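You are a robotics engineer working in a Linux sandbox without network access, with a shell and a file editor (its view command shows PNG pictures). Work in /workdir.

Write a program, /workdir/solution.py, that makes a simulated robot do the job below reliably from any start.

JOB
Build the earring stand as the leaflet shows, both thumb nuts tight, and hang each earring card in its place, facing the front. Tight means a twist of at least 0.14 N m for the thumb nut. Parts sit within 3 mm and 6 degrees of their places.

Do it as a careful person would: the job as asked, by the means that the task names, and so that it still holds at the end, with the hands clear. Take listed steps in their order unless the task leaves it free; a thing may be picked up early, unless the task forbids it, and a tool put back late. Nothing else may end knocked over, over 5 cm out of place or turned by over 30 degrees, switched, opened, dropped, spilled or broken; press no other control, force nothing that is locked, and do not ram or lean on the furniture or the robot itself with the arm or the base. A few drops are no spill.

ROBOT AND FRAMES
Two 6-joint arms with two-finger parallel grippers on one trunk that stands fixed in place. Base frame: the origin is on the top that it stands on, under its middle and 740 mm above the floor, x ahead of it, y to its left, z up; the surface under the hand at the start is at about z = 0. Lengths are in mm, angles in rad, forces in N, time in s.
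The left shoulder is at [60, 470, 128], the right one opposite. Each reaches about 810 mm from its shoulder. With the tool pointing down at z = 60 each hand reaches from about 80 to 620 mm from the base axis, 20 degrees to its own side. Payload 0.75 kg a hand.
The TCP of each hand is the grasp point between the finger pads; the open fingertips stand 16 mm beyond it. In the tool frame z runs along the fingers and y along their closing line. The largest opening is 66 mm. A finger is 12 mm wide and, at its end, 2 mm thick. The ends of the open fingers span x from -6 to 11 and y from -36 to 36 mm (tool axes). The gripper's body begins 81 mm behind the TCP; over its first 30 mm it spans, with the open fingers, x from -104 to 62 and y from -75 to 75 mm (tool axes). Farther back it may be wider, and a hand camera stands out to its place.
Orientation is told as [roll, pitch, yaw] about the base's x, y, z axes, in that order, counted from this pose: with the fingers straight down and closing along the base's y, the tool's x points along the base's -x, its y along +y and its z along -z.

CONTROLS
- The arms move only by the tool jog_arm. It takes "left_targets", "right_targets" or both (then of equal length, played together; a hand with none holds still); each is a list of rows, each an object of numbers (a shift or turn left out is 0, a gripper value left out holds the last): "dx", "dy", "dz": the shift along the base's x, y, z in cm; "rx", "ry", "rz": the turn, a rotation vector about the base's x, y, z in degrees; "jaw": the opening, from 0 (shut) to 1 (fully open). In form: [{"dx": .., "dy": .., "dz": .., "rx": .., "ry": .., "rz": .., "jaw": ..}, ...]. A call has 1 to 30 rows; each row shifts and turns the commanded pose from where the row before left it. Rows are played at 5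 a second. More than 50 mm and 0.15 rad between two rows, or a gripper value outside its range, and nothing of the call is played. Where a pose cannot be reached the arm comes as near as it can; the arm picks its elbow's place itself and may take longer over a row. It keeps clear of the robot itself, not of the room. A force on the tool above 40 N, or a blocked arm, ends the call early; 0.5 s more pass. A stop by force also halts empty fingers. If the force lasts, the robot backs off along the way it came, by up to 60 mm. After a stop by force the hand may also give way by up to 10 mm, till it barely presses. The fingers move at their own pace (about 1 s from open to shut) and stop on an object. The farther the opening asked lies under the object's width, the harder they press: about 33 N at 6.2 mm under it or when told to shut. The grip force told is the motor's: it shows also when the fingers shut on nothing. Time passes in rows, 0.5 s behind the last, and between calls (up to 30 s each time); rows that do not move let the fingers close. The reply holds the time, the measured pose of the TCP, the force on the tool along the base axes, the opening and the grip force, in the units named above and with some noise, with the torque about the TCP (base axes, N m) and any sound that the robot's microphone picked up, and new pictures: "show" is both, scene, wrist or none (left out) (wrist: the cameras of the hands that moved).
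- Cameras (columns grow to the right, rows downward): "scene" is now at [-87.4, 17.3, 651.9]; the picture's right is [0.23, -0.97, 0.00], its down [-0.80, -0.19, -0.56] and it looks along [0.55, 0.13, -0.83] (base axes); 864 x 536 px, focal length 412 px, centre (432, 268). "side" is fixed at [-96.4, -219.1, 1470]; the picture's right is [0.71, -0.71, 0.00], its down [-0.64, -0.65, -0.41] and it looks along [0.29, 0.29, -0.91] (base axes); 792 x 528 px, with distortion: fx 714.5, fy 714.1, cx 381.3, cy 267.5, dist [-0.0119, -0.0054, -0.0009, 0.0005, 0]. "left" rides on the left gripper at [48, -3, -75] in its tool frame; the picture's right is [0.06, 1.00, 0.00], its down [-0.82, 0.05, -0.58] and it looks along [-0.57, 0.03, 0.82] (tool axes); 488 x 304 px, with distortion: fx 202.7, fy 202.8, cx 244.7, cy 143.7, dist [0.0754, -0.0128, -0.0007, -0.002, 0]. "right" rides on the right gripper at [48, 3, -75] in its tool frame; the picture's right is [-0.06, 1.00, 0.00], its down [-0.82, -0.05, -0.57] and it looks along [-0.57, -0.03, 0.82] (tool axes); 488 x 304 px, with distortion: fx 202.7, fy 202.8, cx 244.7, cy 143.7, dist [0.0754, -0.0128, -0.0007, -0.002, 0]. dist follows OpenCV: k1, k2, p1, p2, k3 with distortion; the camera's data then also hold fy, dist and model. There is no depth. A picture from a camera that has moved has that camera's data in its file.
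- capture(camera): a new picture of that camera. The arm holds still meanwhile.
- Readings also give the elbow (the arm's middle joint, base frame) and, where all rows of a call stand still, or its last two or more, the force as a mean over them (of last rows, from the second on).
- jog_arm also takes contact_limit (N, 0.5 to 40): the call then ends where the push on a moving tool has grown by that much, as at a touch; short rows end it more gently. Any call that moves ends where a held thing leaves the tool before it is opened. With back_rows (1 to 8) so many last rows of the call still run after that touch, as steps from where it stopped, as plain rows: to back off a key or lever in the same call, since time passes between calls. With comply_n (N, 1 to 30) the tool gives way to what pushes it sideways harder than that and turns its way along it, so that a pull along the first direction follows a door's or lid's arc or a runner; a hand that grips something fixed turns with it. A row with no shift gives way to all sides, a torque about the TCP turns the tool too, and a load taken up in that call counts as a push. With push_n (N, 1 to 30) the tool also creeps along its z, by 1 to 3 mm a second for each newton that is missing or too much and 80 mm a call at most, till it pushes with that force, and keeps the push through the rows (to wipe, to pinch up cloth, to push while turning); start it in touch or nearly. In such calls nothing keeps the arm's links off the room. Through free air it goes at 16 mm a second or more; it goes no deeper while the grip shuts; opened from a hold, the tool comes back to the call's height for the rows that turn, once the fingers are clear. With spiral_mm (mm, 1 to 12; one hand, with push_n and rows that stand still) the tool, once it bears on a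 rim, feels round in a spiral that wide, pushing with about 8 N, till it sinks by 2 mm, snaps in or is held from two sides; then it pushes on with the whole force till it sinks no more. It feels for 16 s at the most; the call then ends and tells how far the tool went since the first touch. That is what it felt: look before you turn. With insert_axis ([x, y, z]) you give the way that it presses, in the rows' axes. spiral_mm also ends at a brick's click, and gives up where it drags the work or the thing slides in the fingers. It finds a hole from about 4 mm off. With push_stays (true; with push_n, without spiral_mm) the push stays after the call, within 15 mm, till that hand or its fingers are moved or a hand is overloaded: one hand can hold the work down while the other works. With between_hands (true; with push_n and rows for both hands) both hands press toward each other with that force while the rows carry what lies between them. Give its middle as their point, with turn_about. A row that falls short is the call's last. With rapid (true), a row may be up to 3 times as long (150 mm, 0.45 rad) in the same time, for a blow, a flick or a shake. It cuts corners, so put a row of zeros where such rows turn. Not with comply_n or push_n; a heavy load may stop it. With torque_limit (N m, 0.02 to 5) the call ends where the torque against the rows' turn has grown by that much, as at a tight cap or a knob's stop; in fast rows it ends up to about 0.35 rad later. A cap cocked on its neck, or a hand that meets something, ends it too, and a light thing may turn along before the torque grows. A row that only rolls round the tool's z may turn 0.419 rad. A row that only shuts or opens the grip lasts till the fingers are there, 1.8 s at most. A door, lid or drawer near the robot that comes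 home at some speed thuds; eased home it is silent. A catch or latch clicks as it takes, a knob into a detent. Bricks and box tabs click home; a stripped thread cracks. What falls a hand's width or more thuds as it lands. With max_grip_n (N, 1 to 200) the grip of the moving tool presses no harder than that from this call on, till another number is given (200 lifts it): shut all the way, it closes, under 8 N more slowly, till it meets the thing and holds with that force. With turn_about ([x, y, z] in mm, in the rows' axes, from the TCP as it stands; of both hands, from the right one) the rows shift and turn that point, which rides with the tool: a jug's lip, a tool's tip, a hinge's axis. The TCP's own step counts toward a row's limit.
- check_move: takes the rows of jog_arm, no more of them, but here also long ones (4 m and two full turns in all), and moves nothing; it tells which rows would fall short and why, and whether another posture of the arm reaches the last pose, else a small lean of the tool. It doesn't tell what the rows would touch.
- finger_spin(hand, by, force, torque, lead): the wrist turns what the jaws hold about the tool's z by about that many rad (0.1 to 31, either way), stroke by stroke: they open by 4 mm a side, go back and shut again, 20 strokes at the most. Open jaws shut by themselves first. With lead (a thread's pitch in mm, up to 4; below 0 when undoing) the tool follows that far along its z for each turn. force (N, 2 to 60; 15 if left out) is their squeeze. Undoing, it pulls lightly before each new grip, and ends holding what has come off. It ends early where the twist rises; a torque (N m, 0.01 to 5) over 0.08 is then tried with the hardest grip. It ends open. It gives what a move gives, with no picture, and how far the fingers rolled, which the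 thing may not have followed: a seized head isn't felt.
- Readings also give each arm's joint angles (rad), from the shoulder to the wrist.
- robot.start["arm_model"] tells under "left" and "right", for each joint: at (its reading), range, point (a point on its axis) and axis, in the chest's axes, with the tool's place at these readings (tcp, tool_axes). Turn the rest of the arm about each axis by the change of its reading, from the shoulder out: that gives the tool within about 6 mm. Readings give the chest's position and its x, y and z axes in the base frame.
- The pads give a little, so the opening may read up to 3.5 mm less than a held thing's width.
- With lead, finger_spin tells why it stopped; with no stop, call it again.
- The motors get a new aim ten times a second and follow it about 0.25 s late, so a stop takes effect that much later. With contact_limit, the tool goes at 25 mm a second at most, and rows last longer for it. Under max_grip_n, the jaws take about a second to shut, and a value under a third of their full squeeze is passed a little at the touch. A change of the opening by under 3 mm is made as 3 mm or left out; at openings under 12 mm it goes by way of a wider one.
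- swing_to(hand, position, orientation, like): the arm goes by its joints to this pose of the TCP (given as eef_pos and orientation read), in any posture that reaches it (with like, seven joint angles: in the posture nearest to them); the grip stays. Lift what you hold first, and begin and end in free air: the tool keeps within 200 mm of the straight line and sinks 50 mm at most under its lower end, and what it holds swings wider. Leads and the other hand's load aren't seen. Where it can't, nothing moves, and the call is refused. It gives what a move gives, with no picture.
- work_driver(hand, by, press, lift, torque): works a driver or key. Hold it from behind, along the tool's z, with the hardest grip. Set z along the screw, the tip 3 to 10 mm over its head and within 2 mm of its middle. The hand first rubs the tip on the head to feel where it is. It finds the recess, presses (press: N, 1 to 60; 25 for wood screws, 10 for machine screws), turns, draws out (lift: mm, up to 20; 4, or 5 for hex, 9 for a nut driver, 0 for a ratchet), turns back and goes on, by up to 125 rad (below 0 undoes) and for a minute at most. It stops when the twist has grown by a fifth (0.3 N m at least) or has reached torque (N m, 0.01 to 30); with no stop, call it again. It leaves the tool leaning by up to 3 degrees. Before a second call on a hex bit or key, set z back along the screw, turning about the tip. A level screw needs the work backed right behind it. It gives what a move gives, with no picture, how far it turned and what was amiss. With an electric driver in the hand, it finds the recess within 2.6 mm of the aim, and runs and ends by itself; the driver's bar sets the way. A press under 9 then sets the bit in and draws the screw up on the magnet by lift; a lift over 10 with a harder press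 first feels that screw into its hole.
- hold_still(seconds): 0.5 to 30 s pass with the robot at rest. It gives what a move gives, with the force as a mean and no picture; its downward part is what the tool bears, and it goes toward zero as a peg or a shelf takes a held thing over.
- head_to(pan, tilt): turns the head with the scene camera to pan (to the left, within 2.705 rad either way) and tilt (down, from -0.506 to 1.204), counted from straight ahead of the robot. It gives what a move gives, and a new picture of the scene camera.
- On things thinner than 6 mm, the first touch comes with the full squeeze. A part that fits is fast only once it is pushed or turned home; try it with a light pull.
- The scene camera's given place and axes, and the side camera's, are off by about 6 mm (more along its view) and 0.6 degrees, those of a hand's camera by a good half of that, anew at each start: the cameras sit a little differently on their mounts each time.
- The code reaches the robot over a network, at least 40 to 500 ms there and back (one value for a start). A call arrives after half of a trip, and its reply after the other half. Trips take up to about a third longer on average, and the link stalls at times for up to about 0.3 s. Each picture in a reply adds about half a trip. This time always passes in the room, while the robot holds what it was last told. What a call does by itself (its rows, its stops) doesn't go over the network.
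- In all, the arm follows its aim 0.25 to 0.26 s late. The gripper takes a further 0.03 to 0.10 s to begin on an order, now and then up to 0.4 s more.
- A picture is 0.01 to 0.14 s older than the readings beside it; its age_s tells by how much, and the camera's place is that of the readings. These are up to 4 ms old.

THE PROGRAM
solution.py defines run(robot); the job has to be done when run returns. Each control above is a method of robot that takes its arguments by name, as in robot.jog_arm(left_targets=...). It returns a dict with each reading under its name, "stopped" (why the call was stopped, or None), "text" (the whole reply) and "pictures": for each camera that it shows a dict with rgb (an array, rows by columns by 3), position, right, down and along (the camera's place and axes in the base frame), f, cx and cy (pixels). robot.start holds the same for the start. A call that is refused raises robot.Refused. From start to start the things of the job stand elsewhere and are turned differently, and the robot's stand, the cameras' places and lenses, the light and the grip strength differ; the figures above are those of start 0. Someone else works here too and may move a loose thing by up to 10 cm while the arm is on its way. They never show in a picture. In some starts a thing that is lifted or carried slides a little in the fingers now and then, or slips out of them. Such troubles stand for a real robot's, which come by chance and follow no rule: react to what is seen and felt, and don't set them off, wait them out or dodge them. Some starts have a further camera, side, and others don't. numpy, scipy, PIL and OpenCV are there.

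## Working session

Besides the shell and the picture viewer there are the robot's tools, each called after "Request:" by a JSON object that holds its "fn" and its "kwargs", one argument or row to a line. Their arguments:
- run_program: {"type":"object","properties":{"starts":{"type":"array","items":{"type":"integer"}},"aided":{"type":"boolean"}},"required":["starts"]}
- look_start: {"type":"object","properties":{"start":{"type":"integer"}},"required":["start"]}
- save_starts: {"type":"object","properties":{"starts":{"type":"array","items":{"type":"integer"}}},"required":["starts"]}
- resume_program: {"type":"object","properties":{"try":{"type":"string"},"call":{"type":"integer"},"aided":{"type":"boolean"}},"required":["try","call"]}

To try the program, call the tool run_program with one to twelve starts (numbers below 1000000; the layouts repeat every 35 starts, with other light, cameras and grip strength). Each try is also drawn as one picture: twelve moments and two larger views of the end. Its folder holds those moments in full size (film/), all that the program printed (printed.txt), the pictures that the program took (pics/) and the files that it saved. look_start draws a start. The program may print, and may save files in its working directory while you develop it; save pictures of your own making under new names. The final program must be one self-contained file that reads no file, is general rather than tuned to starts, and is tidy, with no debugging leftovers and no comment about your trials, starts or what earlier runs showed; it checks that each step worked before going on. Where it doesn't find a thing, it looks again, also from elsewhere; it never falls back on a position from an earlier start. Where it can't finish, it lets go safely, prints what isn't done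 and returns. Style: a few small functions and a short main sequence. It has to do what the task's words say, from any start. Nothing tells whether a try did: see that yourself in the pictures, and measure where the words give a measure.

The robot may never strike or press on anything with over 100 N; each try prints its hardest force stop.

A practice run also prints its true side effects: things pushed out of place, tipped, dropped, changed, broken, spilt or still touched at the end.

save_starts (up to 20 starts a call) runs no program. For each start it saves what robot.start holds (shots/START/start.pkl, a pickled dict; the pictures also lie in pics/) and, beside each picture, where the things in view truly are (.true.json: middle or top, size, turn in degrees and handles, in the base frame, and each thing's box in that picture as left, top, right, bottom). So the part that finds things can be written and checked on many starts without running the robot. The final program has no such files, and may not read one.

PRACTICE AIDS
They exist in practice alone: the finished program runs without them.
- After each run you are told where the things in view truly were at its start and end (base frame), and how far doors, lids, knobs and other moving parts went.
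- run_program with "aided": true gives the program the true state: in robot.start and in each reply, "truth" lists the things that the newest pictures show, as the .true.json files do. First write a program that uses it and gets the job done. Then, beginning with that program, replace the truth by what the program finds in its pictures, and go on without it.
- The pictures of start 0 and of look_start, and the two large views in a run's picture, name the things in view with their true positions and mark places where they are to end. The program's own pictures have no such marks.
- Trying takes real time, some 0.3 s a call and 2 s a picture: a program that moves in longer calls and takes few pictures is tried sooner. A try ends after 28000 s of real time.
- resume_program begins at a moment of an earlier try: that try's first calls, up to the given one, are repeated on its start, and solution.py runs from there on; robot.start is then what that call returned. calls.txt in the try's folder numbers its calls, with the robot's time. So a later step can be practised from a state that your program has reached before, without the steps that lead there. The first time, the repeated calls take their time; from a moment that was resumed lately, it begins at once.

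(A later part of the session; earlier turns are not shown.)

Request:
{"fn": "run_program", "kwargs": {
  "starts": [81,85,41,83,87,88,78,90,92,84,93,91],
  "aided": true
}}

```text
start 81: the simulator could not run this start; take another

start 85: the program ran to its end; ended at 1352 s after 361 calls; force stops 0; side effects: none; picture: runs/053_start85/film.png
truly, at the start (base frame, mm): earring stand base middle [292.0, 204.0, 18.0], turned -95.0 degrees; stepped side middle [302.0, 511.0, 84.0], turned -92.0 degrees; stepped side middle [301.0, 471.0, 84.0], turned -92.0 degrees; card rail middle [290.0, 357.0, 32.0], turned -2.0 degrees; card rail middle [291.0, 383.0, 32.0], turned -2.0 degrees; card rail middle [292.0, 409.0, 32.0], turned -2.0 degrees; stall sign middle [292.0, 435.0, 45.0], turned -2.0 degrees; earring card middle [381.0, -37.0, 31.0], turned -97.0 degrees; earring card middle [333.0, 26.0, 31.0], turned -97.0 degrees; earring card middle [430.0, -100.0, 31.0], turned -97.0 degrees; earring card middle [319.0, -85.0, 31.0], turned -97.0 degrees; earring card middle [389.0, 19.0, 31.0], turned -97.0 degrees; earring card middle [437.0, -44.0, 31.0], turned -97.0 degrees; earring card middle [374.0, -92.0, 31.0], turned -97.0 degrees; earring card middle [326.0, -30.0, 31.0], turned -97.0 degrees; earring card middle [444.0, 11.0, 31.0], turned -97.0 degrees
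truly, at the end (base frame, mm): earring stand base middle [293.0, 204.0, 18.0], turned -95.0 degrees; stepped side middle [303.0, 288.0, 84.0], turned -95.0 degrees; stepped side middle [288.0, 119.0, 84.0], turned -95.0 degrees; card rail middle [270.0, 206.0, 74.0], turned 85.0 degrees; card rail middle [307.0, 202.0, 102.0], turned -95.0 degrees; card rail middle [345.0, 199.0, 130.0], turned -95.0 degrees; stall sign middle [371.0, 197.0, 171.0], turned -95.0 degrees; earring card middle [299.0, -33.0, 31.0], turned -93.0 degrees; earring card middle [350.0, 251.0, 117.0], turned -95.0 degrees; earring card middle [354.0, -88.0, 31.0], turned -92.0 degrees; earring card middle [243.0, -88.0, 31.0], turned -92.0 degrees; earring card middle [299.0, 24.0, 31.0], turned -92.0 degrees; earring card middle [355.0, -34.0, 31.0], turned -92.0 degrees; earring card middle [341.0, 147.0, 117.0], turned -95.0 degrees; earring card middle [346.0, 196.0, 117.0], turned -95.0 degrees; earring card middle [357.0, 20.0, 31.0], turned -92.0 degrees
['11:injected drop', 'DONE', 'side 0.8/0 rail 0.9/7 sign 0.4/0 card 96.1/7']

start 41: the program ran to its end; ended at 1846 s after 542 calls; force stops 0; side effects: none; picture: runs/053_start41/film.png
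truly, at the start (base frame, mm): earring stand base middle [371.0, 186.0, 18.0], turned 4.0 degrees; stepped side middle [301.0, 486.0, 84.0], turned -99.0 degrees; stepped side middle [294.0, 447.0, 84.0], turned -99.0 degrees; card rail middle [268.0, 335.0, 32.0], turned -9.0 degrees; card rail middle [272.0, 361.0, 32.0], turned -9.0 degrees; card rail middle [276.0, 387.0, 32.0], turned -9.0 degrees; stall sign middle [280.0, 412.0, 45.0], turned -9.0 degrees; earring card middle [431.0, -12.0, 31.0], turned -92.0 degrees; earring card middle [377.0, 46.0, 31.0], turned -92.0 degrees; earring card middle [484.0, -71.0, 31.0], turned -92.0 degrees; earring card middle [372.0, -66.0, 31.0], turned -92.0 degrees; earring card middle [433.0, 43.0, 31.0], turned -92.0 degrees; earring card middle [487.0, -15.0, 31.0], turned -92.0 degrees; earring card middle [428.0, -68.0, 31.0], turned -92.0 degrees; earring card middle [375.0, -10.0, 31.0], turned -92.0 degrees; earring card middle [489.0, 41.0, 31.0], turned -92.0 degrees
truly, at the end (base frame, mm): earring stand base middle [378.0, 191.0, 18.0], turned 1.0 degrees; stepped side middle [294.0, 192.0, 84.0], turned 1.0 degrees; stepped side middle [463.0, 194.0, 84.0], turned 1.0 degrees; card rail middle [379.0, 167.0, 74.0], turned 1.0 degrees; card rail middle [378.0, 205.0, 102.0], turned 1.0 degrees; card rail middle [378.0, 243.0, 130.0], turned 1.0 degrees; stall sign middle [340.0, 125.0, 23.0], turned 41.0 degrees; earring card middle [431.0, -13.0, 31.0], turned -92.0 degrees; earring card middle [318.0, 242.0, 117.0], turned 1.0 degrees; earring card middle [484.0, -71.0, 31.0], turned -92.0 degrees; earring card middle [372.0, -66.0, 31.0], turned -92.0 degrees; earring card middle [433.0, 43.0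, 31.0], turned -92.0 degrees; earring card middle [487.0, -15.0, 31.0], turned -92.0 degrees; earring card middle [428.0, -68.0, 31.0], turned -92.0 degrees; earring card middle [378.0, 244.0, 117.0], turned 1.0 degrees; earring card middle [489.0, 41.0, 31.0], turned -92.0 degrees
['10:injected drop', '10:the cream is not between the fingers', 'DONE', 'side 1.1/0 rail 0.9/7 sign 209.7/104 card 108.4/7']

start 83: the program ran to its end; ended at 1576 s after 482 calls; force stops 0; side effects: none; picture: runs/053_start83/film.png
truly, at the start (base frame, mm): earring stand base middle [190.0, 166.0, 18.0], turned 101.0 degrees; stepped side middle [380.0, 512.0, 84.0], turned -81.0 degrees; stepped side middle [386.0, 472.0, 84.0], turned -81.0 degrees; card rail middle [395.0, 358.0, 32.0], turned 9.0 degrees; card rail middle [391.0, 384.0, 32.0], turned 9.0 degrees; card rail middle [387.0, 410.0, 32.0], turned 9.0 degrees; stall sign middle [383.0, 435.0, 45.0], turned 9.0 degrees; earring card middle [414.0, 57.0, 31.0], turned -101.0 degrees; earring card middle [370.0, 123.0, 31.0], turned -101.0 degrees; earring card middle [458.0, -9.0, 31.0], turned -101.0 degrees; earring card middle [348.0, 13.0, 31.0], turned -101.0 degrees; earring card middle [425.0, 112.0, 31.0], turned -101.0 degrees; earring card middle [469.0, 46.0, 31.0], turned -101.0 degrees; earring card middle [403.0, 2.0, 31.0], turned -101.0 degrees; earring card middle [359.0, 68.0, 31.0], turned -101.0 degrees; earring card middle [480.0, 101.0, 31.0], turned -101.0 degrees
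truly, at the end (base frame, mm): earring stand base middle [191.0, 166.0, 18.0], turned 101.0 degrees; stepped side middle [205.0, 82.0, 84.0], turned 102.0 degrees; stepped side middle [171.0, 249.0, 84.0], turned 102.0 degrees; card rail middle [214.0, 171.0, 74.0], turned -79.0 degrees; card rail middle [176.0, 163.0, 102.0], turned -78.0 degrees; card rail middle [139.0, 155.0, 130.0], turned -79.0 degrees; stall sign middle [114.0, 150.0, 171.0], turned -79.0 degrees; earring card middle [415.0, 56.0, 31.0], turned -101.0 degrees; earring card middle [150.0, 103.0, 117.0], turned 101.0 degrees; earring card middle [459.0, -9.0, 31.0], turned -101.0 degrees; earring card middle [187.0, 112.0, 89.0], turned 102.0 degrees; earring card middle [425.0, 111.0, 31.0], turned -101.0 degrees; earring card middle [470.0, 46.0, 31.0], turned -101.0 degrees; earring card middle [129.0, 205.0, 117.0], turned 101.0 degrees; earring card middle [140.0, 155.0, 117.0], turned 101.0 degrees; earring card middle [480.0, 101.0, 31.0], turned -101.0 degrees
['15:injected drop', 'DONE', 'side 1.8/0 rail 1.4/0 sign 1.2/0 card 96.0/2']

start 87: the program ran to its end; ended at 1815 s after 544 calls; force stops 0; side effects: none; picture: runs/053_start87/film.png
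truly, at the start (base frame, mm): earring stand base middle [354.0, 229.0, 18.0], turned -91.0 degrees; stepped side middle [285.0, 542.0, 84.0], turned -95.0 degrees; stepped side middle [281.0, 502.0, 84.0], turned -95.0 degrees; card rail middle [263.0, 389.0, 32.0], turned -5.0 degrees; card rail middle [266.0, 415.0, 32.0], turned -5.0 degrees; card rail middle [268.0, 441.0, 32.0], turned -5.0 degrees; stall sign middle [270.0, 467.0, 45.0], turned -5.0 degrees; earring card middle [381.0, 5.0, 31.0], turned -91.0 degrees; earring card middle [326.0, 63.0, 31.0], turned -91.0 degrees; earring card middle [436.0, -52.0, 31.0], turned -91.0 degrees; earring card middle [324.0, -49.0, 31.0], turned -91.0 degrees; earring card middle [382.0, 61.0, 31.0], turned -91.0 degrees; earring card middle [437.0, 4.0, 31.0], turned -91.0 degrees; earring card middle [380.0, -51.0, 31.0], turned -91.0 degrees; earring card middle [325.0, 7.0, 31.0], turned -91.0 degrees; earring card middle [438.0, 60.0, 31.0], turned -91.0 degrees
truly, at the end (base frame, mm): earring stand base middle [354.0, 229.0, 18.0], turned -91.0 degrees; stepped side middle [357.0, 314.0, 84.0], turned -90.0 degrees; stepped side middle [355.0, 145.0, 84.0], turned -91.0 degrees; card rail middle [299.0, 381.0, 32.0], turned 1.0 degrees; card rail middle [368.0, 229.0, 102.0], turned -91.0 degrees; card rail middle [406.0, 229.0, 130.0], turned -90.0 degrees; stall sign middle [432.0, 229.0, 171.0], turned -90.0 degrees; earring card middle [327.0, 4.0, 31.0], turned -86.0 degrees; earring card middle [406.0, 281.0, 117.0], turned -90.0 degrees; earring card middle [387.0, -44.0, 31.0], turned -85.0 degrees; earring card middle [368.0, 281.0, 89.0], turned -91.0 degrees; earring card middle [363.0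, 182.0, 19.0], turned -10.0 degrees; earring card middle [383.0, 8.0, 31.0], turned -85.0 degrees; earring card middle [405.0, 177.0, 117.0], turned -90.0 degrees; earring card middle [406.0, 229.0, 117.0], turned -90.0 degrees; earring card middle [378.0, 62.0, 31.0], turned -86.0 degrees
['16:injected drop', '16:the rack is not where it was', '16:the rack is not where it was', '16:the cream lies where it cannot be gripped', '16:the cream lies where it cannot be gripped', '16:the cream lies where it cannot be gripped', '16:the cream lies where it cannot be gripped', '16:the cream lies where it cannot be gripped', 'FAILED 16@543', 'side 1.1/0 rail 47.2/0 sign 1.4/0 card 70.2/80']

start 88: the program ran to its end; ended at 1550 s after 692 calls; force stops 0; side effects: none; picture: runs/053_start88/film.png
truly, at the start (base frame, mm): earring stand base middle [423.0, 195.0, 18.0], turned -90.0 degrees; stepped side middle [354.0, 512.0, 84.0], turned -96.0 degrees; stepped side middle [350.0, 473.0, 84.0], turned -96.0 degrees; card rail middle [330.0, 360.0, 32.0], turned -6.0 degrees; card rail middle [332.0, 386.0, 32.0], turned -6.0 degrees; card rail middle [335.0, 412.0, 32.0], turned -6.0 degrees; stall sign middle [338.0, 438.0, 45.0], turned -6.0 degrees; earring card middle [438.0, -47.0, 31.0], turned -90.0 degrees; earring card middle [382.0, 9.0, 31.0], turned -90.0 degrees; earring card middle [495.0, -102.0, 31.0], turned -90.0 degrees; earring card middle [383.0, -103.0, 31.0], turned -90.0 degrees; earring card middle [438.0, 9.0, 31.0], turned -90.0 degrees; earring card middle [494.0, -46.0, 31.0], turned -90.0 degrees; earring card middle [439.0, -103.0, 31.0], turned -90.0 degrees; earring card middle [382.0, -47.0, 31.0], turned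 -90.0 degrees; earring card middle [494.0, 10.0, 31.0], turned -90.0 degrees
truly, at the end (base frame, mm): earring stand base middle [424.0, 195.0, 18.0], turned -90.0 degrees; stepped side middle [426.0, 280.0, 84.0], turned -90.0 degrees; stepped side middle [427.0, 110.0, 84.0], turned -90.0 degrees; card rail middle [401.0, 195.0, 74.0], turned -90.0 degrees; card rail middle [439.0, 195.0, 102.0], turned -90.0 degrees; card rail middle [481.0, 195.0, 134.0], turned -93.0 degrees; stall sign middle [501.0, 195.0, 171.0], turned -90.0 degrees; earring card middle [195.0, -52.0, 31.0], turned -89.0 degrees; earring card middle [483.0, 246.0, 124.0], turned -93.0 degrees; earring card middle [251.0, -105.0, 31.0], turned -89.0 degrees; earring card middle [138.0, -110.0, 31.0], turned -89.0 degrees; earring card middle [193.0, 5.0, 31.0], turned -89.0 degrees; earring card middle [250.0, -52.0, 31.0], turned -89.0 degrees; earring card middle [478.0, 141.0, 119.0], turned -93.0 degrees; earring card middle [428.0, 158.0, 21.0], turned -18.0 degrees; earring card middle [250.0, 3.0, 31.0], turned -89.0 degrees
['13:the cream card does not go onto its rail', '13:the cream card does not go onto its rail', '13:the cream card does not go onto its rail', '13: 23 (left hand): the held thing left the too', '13:the cream card does not go onto its rail', '13:the cream card is not where it was', 'FAILED 13@691', 'side 1.0/0 rail 6.4/5 sign 1.0/5 card 101.7/85']

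start 78: the program ran to its end; ended at 1470 s after 409 calls; force stops 0; side effects: none; picture: runs/053_start78/film.png
truly, at the start (base frame, mm): earring stand base middle [341.0, 205.0, 18.0], turned -11.0 degrees; stepped side middle [423.0, 513.0, 84.0], turned -98.0 degrees; stepped side middle [418.0, 474.0, 84.0], turned -98.0 degrees; card rail middle [395.0, 362.0, 32.0], turned -8.0 degrees; card rail middle [398.0, 387.0, 32.0], turned -8.0 degrees; card rail middle [402.0, 413.0, 32.0], turned -8.0 degrees; stall sign middle [405.0, 439.0, 45.0], turned -8.0 degrees; earring card middle [414.0, -40.0, 31.0], turned -88.0 degrees; earring card middle [356.0, 14.0, 31.0], turned -88.0 degrees; earring card middle [472.0, -94.0, 31.0], turned -88.0 degrees; earring card middle [360.0, -98.0, 31.0], turned -88.0 degrees; earring card middle [412.0, 16.0, 31.0], turned -88.0 degrees; earring card middle [470.0, -38.0, 31.0], turned -88.0 degrees; earring card middle [416.0, -96.0, 31.0], turned -88.0 degrees; earring card middle [358.0, -42.0, 31.0], turned -88.0 degrees; earring card middle [468.0, 18.0, 31.0], turned -88.0 degrees
truly, at the end (base frame, mm): earring stand base middle [341.0, 205.0, 18.0], turned -11.0 degrees; stepped side middle [258.0, 223.0, 84.0], turned -11.0 degrees; stepped side middle [425.0, 191.0, 84.0], turned -11.0 degrees; card rail middle [337.0, 182.0, 74.0], turned -11.0 degrees; card rail middle [344.0, 218.0, 102.0], turned -11.0 degrees; card rail middle [352.0, 256.0, 130.0], turned -11.0 degrees; stall sign middle [356.0, 281.0, 171.0], turned -11.0 degrees; earring card middle [371.0, -32.0, 31.0], turned -91.0 degrees; earring card middle [301.0, 266.0, 117.0], turned -11.0 degrees;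 earring card middle [425.0, -86.0, 31.0], turned -90.0 degrees; earring card middle [288.0, 250.0, 21.0], turned -7.0 degrees; earring card middle [371.0, 23.0, 31.0], turned -91.0 degrees; earring card middle [427.0, -33.0, 31.0], turned -91.0 degrees; earring card middle [403.0, 246.0, 117.0], turned -11.0 degrees; earring card middle [351.0, 256.0, 117.0], turned -11.0 degrees; earring card middle [427.0, 20.0, 31.0], turned -91.0 degrees
['15:injected drop', '15:the teal lies where it cannot be gripped', '15:the teal lies where it cannot be gripped', '15:the teal lies where it cannot be gripped', '15:the teal lies where it cannot be gripped', '15:the teal lies where it cannot be gripped', 'FAILED 15@408', 'side 0.3/0 rail 1.1/0 sign 0.6/0 card 94.9/85']

start 90: the program ran to its end; ended at 1673 s after 546 calls; force stops 0; side effects: none; picture: runs/053_start90/film.png
truly, at the start (base frame, mm): earring stand base middle [345.0, 184.0, 18.0], turned -86.0 degrees; stepped side middle [282.0, 501.0, 84.0], turned -78.0 degrees; stepped side middle [291.0, 462.0, 84.0], turned -78.0 degrees; card rail middle [306.0, 348.0, 32.0], turned 12.0 degrees; card rail middle [301.0, 374.0, 32.0], turned 12.0 degrees; card rail middle [295.0, 399.0, 32.0], turned 12.0 degrees; stall sign middle [290.0, 425.0, 45.0], turned 12.0 degrees; earring card middle [415.0, -37.0, 31.0], turned -94.0 degrees; earring card middle [363.0, 23.0, 31.0], turned -94.0 degrees; earring card middle [468.0, -96.0, 31.0], turned -94.0 degrees; earring card middle [356.0, -89.0, 31.0], turned -94.0 degrees; earring card middle [419.0, 19.0, 31.0], turned -94.0 degrees; earring card middle [471.0, -40.0, 31.0], turned -94.0 degrees; earring card middle [412.0, -92.0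, 31.0], turned -94.0 degrees; earring card middle [359.0, -33.0, 31.0], turned -94.0 degrees; earring card middle [475.0, 16.0, 31.0], turned -94.0 degrees
truly, at the end (base frame, mm): earring stand base middle [345.0, 184.0, 18.0], turned -86.0 degrees; stepped side middle [342.0, 269.0, 84.0], turned -86.0 degrees; stepped side middle [353.0, 100.0, 84.0], turned -86.0 degrees; card rail middle [322.0, 183.0, 74.0], turned 94.0 degrees; card rail middle [359.0, 186.0, 102.0], turned -86.0 degrees; card rail middle [397.0, 188.0, 130.0], turned -86.0 degrees; stall sign middle [423.0, 190.0, 171.0], turned -86.0 degrees; earring card middle [357.0, 229.0, 34.0], turned -7.0 degrees; earring card middle [393.0, 242.0, 117.0], turned -86.0 degrees; earring card middle [453.0, -92.0, 31.0], turned -94.0 degrees; earring card middle [355.0, 240.0, 89.0], turned -86.0 degrees; earring card middle [359.0, 184.0, 89.0], turned -86.0 degrees; earring card middle [362.0, 134.0, 89.0], turned -86.0 degrees; earring card middle [400.0, 135.0, 117.0], turned -86.0 degrees; earring card middle [397.0, 188.0, 117.0], turned -86.0 degrees; earring card middle [460.0, 19.0, 31.0], turned -93.0 degrees
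['10:the cream is not between the fingers', '15:the teal is not between the fingers', '20:injected drop', '20:the pink lies where it cannot be gripped', '20:the pink lies where it cannot be gripped', '20:the pink lies where it cannot be gripped', '20:the pink lies where it cannot be gripped', '20:the pink lies where it cannot be gripped', 'FAILED 20@545', 'side 0.9/0 rail 1.2/2 sign 0.6/0 card 47.6/6']

start 92: the simulator could not run this start; take another

start 84: the program ran to its end; ended at 2347 s after 650 calls; force stops 0; side effects: none; picture: runs/053_start84/film.png
truly, at the start (base frame, mm): earring stand base middle [269.0, 210.0, 18.0], turned -177.0 degrees; stepped side middle [413.0, 518.0, 84.0], turned -93.0 degrees; stepped side middle [411.0, 478.0, 84.0], turned -93.0 degrees; card rail middle [397.0, 364.0, 32.0], turned -3.0 degrees; card rail middle [399.0, 390.0, 32.0], turned -3.0 degrees; card rail middle [400.0, 416.0, 32.0], turned -3.0 degrees; stall sign middle [401.0, 442.0, 45.0], turned -3.0 degrees; earring card middle [421.0, -20.0, 31.0], turned -95.0 degrees; earring card middle [370.0, 40.0, 31.0], turned -95.0 degrees; earring card middle [472.0, -81.0, 31.0], turned -95.0 degrees; earring card middle [360.0, -71.0, 31.0], turned -95.0 degrees; earring card middle [425.0, 36.0, 31.0], turned -95.0 degrees; earring card middle [476.0, -25.0, 31.0], turned -95.0 degrees; earring card middle [416.0, -76.0, 31.0], turned -95.0 degrees; earring card middle [365.0, -15.0, 31.0], turned -95.0 degrees; earring card middle [481.0, 31.0, 31.0], turned -95.0 degrees
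truly, at the end (base frame, mm): earring stand base middle [269.0, 209.0, 18.0], turned -177.0 degrees; stepped side middle [354.0, 211.0, 84.0], turned -177.0 degrees; stepped side middle [185.0, 203.0, 84.0], turned -177.0 degrees; card rail middle [268.0, 232.0, 74.0], turned 3.0 degrees; card rail middle [270.0, 195.0, 102.0], turned 3.0 degrees; card rail middle [272.0, 157.0, 130.0], turned 3.0 degrees; stall sign middle [274.0, 131.0, 171.0], turned 3.0 degrees; earring card middle [372.0, -16.0, 31.0], turned -94.0 degrees; earring card middle [178.0, 394.0, 3.0], turned 140.0 degrees; earring card middle [424.0, -76.0, 31.0], turned -94.0 degrees; earring card middle [312.0, -68.0, 31.0], turned -94.0 degrees; earring card middle [377.0, 40.0, 31.0], turned -94.0 degrees; earring card middle [428.0, -21.0, 31.0], turned -94.0 degrees; earring card middle [368.0, -72.0, 31.0], turned -94.0 degrees; earring card middle [315.0, -12.0, 31.0], turned -94.0 degrees; earring card middle [432.0, 35.0, 31.0], turned -94.0 degrees
['9:injected drop', '9:the black is not between the fingers', '9:a move was cut short: out of reach', '9:a move was cut short: out of reach', '9:a move was cut short: out of reach', '9:a move was cut short: out of reach', 'FAILED 9@649', 'side 0.9/0 rail 1.0/0 sign 0.9/0 card 222.4/80']

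start 93: the simulator could not run this start; take another

start 91: the simulator could not run this start; take another
```

```bash
cd /workdir; free -m; for s in 81 92 93 91; do ls runs/053_start$s 2>/dev/null | head -30 | tr '\n' ' '; echo; tail -3 runs/053_start$s/log.txt | cut -c1-160; done; dmesg 2>/dev/null | tail -3; cat /sys/fs/cgroup/memory.events /sys/fs/cgroup/memory.max /sys/fs/cgroup/memory.peak 2>/dev/null
```

```text
               total        used        free      shared  buff/cache   available
Mem:            3984         398        2988          13         852        3586
Swap:              0           0           0
cp_0.pkl cp_1.pkl cp_4.pkl cp_5.pkl cp_6.pkl cp_7.pkl cp_8.pkl cp_9.pkl cp_plan168.pkl cp_plan227.pkl log.txt pics printed.txt rec.pkl search_168.pkl search_227.pkl solution.py states.pkl 
268   observe stand 0.78 [ 0.4 -0.2 -0.2] [0.1 0.  0. ]
268   observe rack 0.00 [-0. -0.  0.] [-0.  0. -0.]
268   observe tray 0.76 [ 0.1 -0.1 -0.1] [-0.   0.1 -0. ]
cp_0.pkl cp_1.pkl cp_10.pkl cp_11.pkl cp_12.pkl cp_13.pkl cp_14.pkl cp_15.pkl cp_16.pkl cp_17.pkl cp_4.pkl cp_5.pkl cp_6.pkl cp_7.pkl cp_8.pkl cp_9.pkl log.txt pics printed.txt rec.pkl search_325.pkl solution.py states.pkl 
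350   observe rack 0.00 [0. 0. 0.] [-0. -0.  0.]
350   observe tray 0.73 [-0.1  0.1 -0. ] [-0.  0.  0.]
350 FAR [1.39, 0.88, 0.78, 0.8, 0.81, 0.77, 0.72, 0.85, 0.8, 0.72, 0.66]
cp_0.pkl cp_1.pkl cp_4.pkl cp_5.pkl cp_6.pkl cp_7.pkl cp_8.pkl cp_9.pkl cp_plan181.pkl log.txt pics printed.txt rec.pkl search_158.pkl search_181.pkl solution.py states.pkl 
205   observe stand 0.83 [ 0.2 -0.6  0.2] [-0.1  0.   0. ]
205   observe rack 0.79 [ 0.  0. -0.] [-0. -0.  0.]
205   observe tray 0.00 [ 0.  0. -0.] [ 0.  0. -0.]
cp_0.pkl cp_1.pkl cp_10.pkl cp_4.pkl cp_5.pkl cp_6.pkl cp_7.pkl cp_8.pkl cp_9.pkl log.txt pics printed.txt rec.pkl search_165.pkl solution.py states.pkl 
173   observe stand 0.82 [ 0.1 -0.3 -0.7] [-0.1  0.   0.1]
173   observe rack 0.00 [-0.  0. -0.] [ 0. -0.  0.]
173   observe tray 0.81 [-0.  -0.  -0.2] [-0.  0.  0.]
```

```bash
cd /workdir; for s in 85 41 83 87 78 90 84; do echo "== $s"; grep -E "PLAN|MOVE |HOLD|NEAR|Trouble|HOOKED" runs/053_start$s/log.txt | cut -c1-210 | sed 's/np.float64//g' | head -22; done
```

```text
== 85
174 Trouble: injected drop
209 NEAR black 5 [0.85, 0.74, 0.7, 0.65, 0.86, 0.83, 0.67, 0.66, 0.69, 0.46, 0.51, 0.69, 0.54, 0.45] [302.  -1.  43.] tilt 180 TRUE (array([-7., -3.,  0.]), 180)
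233 NEAR black 5 [0.86, 0.6, 0.74, 0.65, 0.84, 0.83, 0.67, 0.67, 0.84, 0.68, 0.6] [302.  -1.  44.] tilt 180 TRUE (array([-7., -3.,  1.]), 180)
257 NEAR black 5 [0.87, 0.75, 0.81, 0.65, 0.87, 0.66, 0.65, 0.62, 0.86, 0.84, 0.58] [303.  -1.  44.] tilt 179 TRUE (array([-6., -3.,  1.]), 180)
270 NEAR black 0 [0.0, 0.0, 0.0, 0.0, 0.0, 0.0, 0.0, 0.0, 0.0, 0.0, 0.0, 0.0, 0.0, 0.0] [138. 434.  -3.] tilt 107 TRUE (array([-212.,  183., -120.]), 7)
290 NEAR black 5 [0.86, 0.74, 0.86, 0.65, 0.88, 0.88, 0.67, 0.64, 0.84, 0.83, 0.45, 0.53, 0.47, 0.48] [303.  -1.  43.] tilt 180 TRUE (array([-6., -3.,  0.]), 180)
290 PLAN for black at [200.  35.  43.] z [ 0.  0. -1.] y [0. 1. 0.]
290 PLAN [] None ('pick', 1.6) 6s
305 HOLD 1.6 [  0.  -3. -44.] 0 3.139288462016388 ((5.200000000000006), -170)
341 NEAR black 5 [1.39, 0.72, 0.97, 0.84] [204.  59. 225.] tilt 4 TRUE (array([-8., -2., -1.]), 4)
== 41
172 Trouble: injected drop
207 NEAR cream 5 [0.61, 0.03, 0.4, 0.56, 0.01, -0.01, 0.11, 0.3, -0.12, 0.39, -0.24, 0.0, 0.0, 0.0] [373. -11.  32.] tilt 2 TRUE (array([ 1., 55.,  1.]), 2)
231 NEAR cream 5 [0.39, 0.21, 0.29, 0.17, 0.21, 0.17, 0.19, 0.16, 0.19, 0.46, 0.48, 0.4, 0.42, 0.43] [506. 122.  17.] tilt 170 TRUE (array([ 17.,  81., -14.]), 2)
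255 NEAR cream 5 [0.41, 0.47, 0.38, 0.24, 0.2, 0.2, 0.39, 0.21, 0.41, 0.39, 0.45, 0.45, 0.39, 0.35] [507. 115.  17.] tilt 7 TRUE (array([ 18.,  74., -14.]), 2)
268 NEAR cream 0 [0.0, 0.0, 0.0, 0.0, 0.0, 0.0, 0.0, 0.0, 0.0, 0.0, 0.0, 0.0, 0.0, 0.0] [109. 505.  31.] tilt 160 TRUE (array([-207.,  271.,  -86.]), 4)
288 NEAR cream 5 [0.46, 0.25, 0.33, 0.08, 0.23, 0.2, 0.21, 0.13, 0.42, 0.35, 0.78, 0.8, 0.41, 0.44] [521. 114.  21.] tilt 97 TRUE (array([ 32.,  73., -10.]), 2)
288 PLAN for cream at [146. -82.  21.] z [-0.  -1.  -0.1] y [-0.8 -0.1  0.6]
288 PLAN [] None ('pick', 50) 4s
303 HOLD 50 [ 10.  -3. -23.] 24 20.93145752732925 ((15.000000000000009), 90)
312 Trouble: the cream is not between the fingers
332 NEAR cream 0 [0.0, 0.0, 0.0, 0.0, 0.0, 0.0, 0.0, 0.0, 0.0, 0.0, 0.0, 0.0, 0.0, 0.0] [607.  81. 177.] tilt 57 TRUE (array([118.,  40., 146.]), 2)
340 NEAR cream 0 [0.0, 0.0, 0.0, 0.0, 0.0, 0.0, 0.0, 0.0, 0.0, 0.0, 0.0, 0.0, 0.0, 0.0] [620.  83. 185.] tilt 71 TRUE (array([131.,  42., 154.]), 2)
364 NEAR cream 5 [1.15, 0.62, 0.66, 0.63, 1.14, 0.59, 0.51, 0.38, 0.69, 0.72, 0.7, 0.8, 0.71, 0.48] [322. 166.  34.] tilt 90 TRUE (array([-0.,  1.,  0.]), 90)
364 PLAN for cream at [-49. -16.  34.] z [-0.9  0.4 -0. ] y [0.4 0.9 0. ]
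364 PLAN [('rail', -24, 'rack', [114.0, -8.0, 22.0])] None ('pick', 1.6) 7s
364 MOVE rail rack [114.  -8.  22.]
410 NEAR cream 5 [1.13, 0.84, 0.84, 0.59, 0.14, 0.06, 0.0, 0.0, 0.0, 0.0, 0.0, 0.0, -0.01, 0.0] [326. 177.  34.] tilt 91 TRUE (array([0., 2., 0.]), 90)
410 PLAN for cream at [-52. -15.  34.] z [-1.   0.3 -0. ] y [0.3 1.  0. ]
410 PLAN [] None ('pick', 1.6) 1s
410 HOLD 1.6 [  0.  -3. -44.] 14 11.274044254819621 ((37.81655519571442), -170)
424 MOVE rail stand [  0. -24.  64.]
472 NEAR cream 5 [1.15, 0.48, 0.81, 0.63, 1.14, 1.15, 0.82, 0.77, 0.66, 0.63, 0.64, 0.69, 0.7, 0.56] [180. 128.  18.] tilt 90 TRUE (array([ 2., -0., -0.]), 90)
== 83
215 Trouble: injected drop
250 NEAR teal 5 [0.6, 0.45, 0.44, 0.55, 0.96, 1.1, 0.52, 0.34, 0.3, 0.44, 0.53, 0.45, 0.6, 0.62] [190. 222.  35.] tilt 91 TRUE (array([6., 2., 1.]), 90)
250 PLAN for teal at [54. -3. 35.] z [-1.  0. -0.] y [0. 1. 0.]
250 PLAN [('rail', -24, 'rack', [114.0, -8.0, 22.0])] ('push', array([-39., -43.,   0.]), 33) None 38s
250 MOVE rail rack [114.  -8.  22.]
294 NEAR teal 5 [1.04, 0.38, 0.8, 0.51, 1.01, 1.04, 0.0, 0.33, 0.0, 0.81, 0.5, 0.0, 0.03, 0.26] [190. 222.  34.] tilt 91 TRUE (array([6., 2., 0.]), 90)
294 PLAN for teal at [53. -4. 34.] z [-1.  0. -0.] y [0. 1. 0.]
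294 PLAN [] ('push', array([-39., -43.,   0.]), 24) None 17s
326 NEAR teal 5 [0.98, 0.5, 0.66, 0.51, 0.99, 0.66, 0.69, 0.51, 0.51, 0.5, 0.37, 0.23, 0.42, 0.3] [213. 214.  22.] tilt 86 TRUE (array([7., 3., 1.]), 85)
326 PLAN for teal at [ 41. -24.  22.] z [-1.   0.3  0.1] y [ 0.1 -0.   1. ]
326 PLAN [] ('push', array([-12., -57.,   0.]), 24) None 7s
358 NEAR teal 5 [1.2, 0.65, 0.86, 0.64, 1.18, 0.93, 0.94, 0.62, 0.63, 0.62] [266. 216.  21.] tilt 86 TRUE (array([ 7.,  5., -0.]), 85)
358 PLAN for teal at [ 32. -76.  21.] z [-1.   0.1  0.1] y [ 0.1 -0.   1. ]
358 PLAN [] None ('pick', 36) 4s
358 HOLD 36 [ 0. -2. -3.] 4 11.043246132572772 ((4.2688682312579694e-07), 90)
377 MOVE rail stand [  0. -24.  64.]
415 NEAR teal 3 [0.94, 0.52, 0.78, 0.51, 0.93, 0.92, 0.78, 0.76, 0.76, 0.76, 0.75, 0.55, 0.52, 0.56] [175. 399.   5.] tilt 88 TRUE (array([7., 4., 0.]), 85)
415 PLAN for teal at [229. -25.   5.] z [-0.9 -0.5  0. ] y [ 0.1 -0.1  1. ]
415 PLAN [] None ('pick', 36) 6s
430 HOLD 36 [ 0. -2. -3.] 5 12.452103897338734 ((4.2688682312579694e-07), 90)
463 NEAR teal 5 [1.38, 0.56, 0.95, 1.09] [216.  66. 237.] tilt 5 TRUE (array([ 8.,  4., -0.]), 5)
== 87
230 Trouble: injected drop
265 NEAR cream 5 [0.99, 0.42, 0.48, 0.51, 1.11, 0.75, 0.52, 0.69, 0.41, 0.63, 0.29, 0.3, 0.38, 0.65] [341. 184.  35.] tilt 91 TRUE (array([-5., -3.,  1.]), 90)
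265 PLAN for cream at [43. -6. 35.] z [-1.   0.1 -0. ] y [0.1 1.  0. ]
265 PLAN [('rail', -24, 'rack', [114.0, -8.0, 22.0])] ('push', array([-27., -51.,   0.]), 24) None 1108s
265 MOVE rail rack [114.  -8.  22.]
279 Trouble: the rack is not where it was
284 Trouble: the rack is not where it was
327 NEAR rail 5 [1.27, 1.24, 1.23, 1.29] [228. 125. 236.] tilt 3 TRUE (array([-8., -0., -0.]), 3)
373 NEAR cream 5 [1.2, 0.51, 0.93, 1.05, 1.18, 1.0, 0.98, 1.05, 0.0, 0.0, 0.0, -0.0, 0.11, -0.0] [341. 183.  34.] tilt 91 TRUE (array([-5., -4., -0.]), 90)
373 PLAN for cream at [43. -6. 34.] z [-1.   0.1 -0. ] y [0.1 1.  0. ]
373 PLAN [] ('push', array([-28., -51.,   0.]), 24) None 29s
403 NEAR cream 5 [1.13, 0.66, 1.01, 0.85, 1.14, 1.01, 1.12, 1.15, 1.01, 0.71, 0.71, 0.88, 1.05, 0.8] [356. 178.  19.] tilt 79 TRUE (array([-7., -4., -0.]), 80)
403 PLAN for cream at [47.  9. 19.] z [-1.   0.2  0.2] y [-0.2  0.  -1. ]
403 Trouble: the cream lies where it cannot be gripped
438 NEAR cream 5 [1.14, 0.68, 1.01, 0.86, 1.12, 1.01, 0.84, 1.01, 0.72, 0.48, 0.26, 0.37, 0.27] [357. 178.  18.] tilt 79 TRUE (array([-6., -4., -1.]), 80)
438 PLAN for cream at [47. 10. 18.] z [-1.   0.2  0.2] y [-0.2  0.  -1. ]
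438 Trouble: the cream lies where it cannot be gripped
473 NEAR cream 5 [1.08, 0.68, 0.99, 0.83, 1.0, 1.01, 1.07, 0.86, 1.12, 0.7, 0.95, 0.69] [357. 178.  18.] tilt 79 TRUE (array([-6., -4., -1.]), 80)
473 PLAN for cream at [48. 10. 18.] z [-1.   0.1  0.2] y [-0.2  0.  -1. ]
473 Trouble: the cream lies where it cannot be gripped
508 NEAR cream 5 [1.11, 0.72, 1.01, 0.79, 1.11, 0.99, 1.09, 1.01, 0.83, 0.73, 0.75, 0.71] [356. 178.  19.] tilt 79 TRUE (array([-7., -4., -0.]), 80)
508 PLAN for cream at [47.  9. 19.] z [-1.   0.2  0.2] y [-0.2  0.  -1. ]
== 78
233 Trouble: injected drop
268 NEAR teal 5 [0.94, 0.46, 0.62, 0.54, 0.96, 0.67, 0.63, 0.46, 0.47, 0.58, 0.57, 0.55] [289. 247.  23.] tilt 86 TRUE (array([ 1., -3.,  2.]), 85)
268 PLAN for teal at [-61.  33.  23.] z [ 0.1 -1.   0.1] y [-0.   0.1  1. ]
268 Trouble: the teal lies where it cannot be gripped
303 NEAR teal 5 [1.03, 0.44, 0.58, 0.56, 0.98, 0.65, 0.64, 0.53, 0.48, 0.56, 0.55, 0.57, 0.32, 0.4] [289. 248.  22.] tilt 87 TRUE (array([ 1., -2.,  1.]), 85)
303 PLAN for teal at [-61.  33.  22.] z [ 0.1 -1.   0.1] y [-0.   0.1  1. ]
303 Trouble: the teal lies where it cannot be gripped
338 NEAR teal 5 [0.98, 0.43, 0.56, 0.53, 0.58, 0.67, 0.99, 0.42, 0.55, 0.43, 0.56, 0.41, 0.53, 0.53] [288. 248.  23.] tilt 86 TRUE (array([ 0., -2.,  2.]), 85)
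338 PLAN for teal at [-61.  33.  23.] z [ 0.1 -1.   0.1] y [-0.   0.1  1. ]
338 Trouble: the teal lies where it cannot be gripped
373 NEAR teal 5 [0.97, 0.45, 0.57, 0.54, 0.9, 0.67, 0.62, 0.45, 0.5, 0.56, 0.65, 0.56, 0.36, 0.8] [288. 248.  23.] tilt 87 TRUE (array([ 0., -2.,  2.]), 85)
373 PLAN for teal at [-61.  33.  23.] z [ 0.1 -1.   0.1] y [-0.   0.1  1. ]
373 Trouble: the teal lies where it cannot be gripped
408 NEAR teal 5 [0.99, 0.43, 0.63, 0.53, 0.98, 0.61, 0.63, 0.41, 0.48, 0.52, 0.41, 0.63, 0.59, 0.8] [289. 248.  23.] tilt 87 TRUE (array([ 1., -2.,  2.]), 85)
408 PLAN for teal at [-61.  33.  23.] z [ 0.1 -1.   0.1] y [-0.   0.1  1. ]
408 Trouble: the teal lies where it cannot be gripped
== 90
159 Trouble: the cream is not between the fingers
248 Trouble: the teal is not between the fingers
370 Trouble: injected drop
405 NEAR pink 5 [1.15, 0.63, 0.72, 0.56, 1.1, 1.1, 1.17, 0.49, 0.53, 0.51, 0.69, 0.5, 0.24, 0.73] [355. 231.  34.] tilt 90 TRUE (array([-2.,  2., -0.]), 90)
405 PLAN for pink at [-43.  14.  34.] z [ 1.  -0.3  0. ] y [-0.3 -1.  -0. ]
405 Trouble: the pink lies where it cannot be gripped
440 NEAR pink 5 [1.19, 0.56, 0.78, 0.52, 1.16, 0.7, 0.65, 0.65, 0.56, 0.17, 0.03, 0.55, 0.47, 0.19] [355. 231.  34.] tilt 91 TRUE (array([-2.,  2., -0.]), 90)
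440 PLAN for pink at [-44.  14.  34.] z [ 1.  -0.2 -0. ] y [-0.2 -1.  -0. ]
440 Trouble: the pink lies where it cannot be gripped
475 NEAR pink 5 [1.02, 0.57, 0.72, 0.58, 1.06, 0.52, 0.75, 0.88, 0.68, 0.5, 0.51, 0.75, 0.39, 0.44] [355. 231.  34.] tilt 91 TRUE (array([-2.,  2.,  0.]), 90)
475 PLAN for pink at [-44.  14.  34.] z [ 1.  -0.3 -0. ] y [-0.3 -1.   0. ]
475 Trouble: the pink lies where it cannot be gripped
510 NEAR pink 5 [1.03, 0.55, 0.76, 0.58, 1.05, 1.04, 0.51, 0.6, 0.46, 0.46, 0.7, 0.28, 0.22, 0.41] [355. 231.  34.] tilt 90 TRUE (array([-2.,  2.,  0.]), 90)
510 PLAN for pink at [-44.  14.  34.] z [ 1.  -0.3 -0. ] y [-0.3 -1.  -0. ]
510 Trouble: the pink lies where it cannot be gripped
545 NEAR pink 5 [1.13, 0.61, 0.76, 0.59, 1.15, 0.54, 0.51, 0.54, 0.64, 0.62, 0.48, 0.31, 0.17, 0.38] [355. 231.  34.] tilt 90 TRUE (array([-2.,  2., -0.]), 90)
545 PLAN for pink at [-44.  14.  34.] z [ 1.  -0.3 -0. ] y [-0.3 -1.  -0. ]
545 Trouble: the pink lies where it cannot be gripped
== 84
140 Trouble: injected drop
175 NEAR black 5 [1.17, 0.53, 0.94, 0.43, 1.15, 1.18, 0.94, 0.94, 0.66, 0.48] [320. 159.  20.] tilt 79 TRUE (array([-1., -4.,  1.]), 80)
175 PLAN for black at [-50.  50.  20.] z [0.  1.  0.2] y [-0.   0.2 -1. ]
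175 PLAN [('sign', 78, 'rack', [36.0, -8.0, 22.0]), ('rail', 14, 'rack', [88.0, -8.0, 22.0]), ('rail', -24, 'rack', [114.0, -8.0, 22.0])] ('push', array([ 1., 33.,  0.]), 42) None 211s
175 MOVE sign rack [36. -8. 22.]
200 MOVE rail rack [88. -8. 22.]
220 MOVE rail rack [114.  -8.  22.]
262 NEAR black 5 [1.21, 0.67, 0.95, 0.69, 1.21, 1.19, 0.96, 0.97, 1.2, 0.66, 0.71, 0.72] [319. 158.  20.] tilt 79 TRUE (array([-2., -5.,  1.]), 80)
262 PLAN for black at [-49.  50.  20.] z [-0.   1.   0.2] y [-0.   0.2 -1. ]
262 PLAN [('rail', 52, 'rack', [62.0, -8.0, 22.0])] None ('pick', 50) 43s
262 MOVE rail rack [62. -8. 22.]
305 NEAR black 5 [1.21, 0.59, 0.96, 0.75, 1.21, 1.22, 0.95, 0.75, 0.57] [319. 158.  20.] tilt 79 TRUE (array([-2., -5.,  1.]), 80)
305 PLAN for black at [-49.  51.  20.] z [0.  1.  0.2] y [-0.   0.2 -1. ]
305 PLAN [] None ('pick', 50) 22s
305 HOLD 50 [ 10.  -3. -23.] 20 54.480658093205186 ((7.500000000000021), -90)
313 Trouble: the black is not between the fingers
348 NEAR black 5 [1.23, 0.76, 1.02, 0.94, 1.24, 1.25, 1.24, 1.04, 1.03, 0.78, 0.9] [320. 150.  19.] tilt 79 TRUE (array([-2., -4.,  0.]), 80)
348 PLAN for black at [-49.  59.  19.] z [-0.1  1.   0.2] y [-0.   0.2 -1. ]
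348 PLAN [] ('push', array([ 1., 33.,  0.]), 27) None 21s
379 NEAR black 5 [1.12, 0.74, 1.03, 0.77, 1.03, 1.16, 1.02, 0.73, 0.74, 0.86] [323. 110.  12.] tilt 106 TRUE (array([-1., -4.,  0.]), 108)
379 PLAN for black at [-50.  98.  12.] z [-0.   1.  -0.3] y [ 0.  -0.3 -1. ]
379 PLAN [] None ('pick', 50) 6s
```

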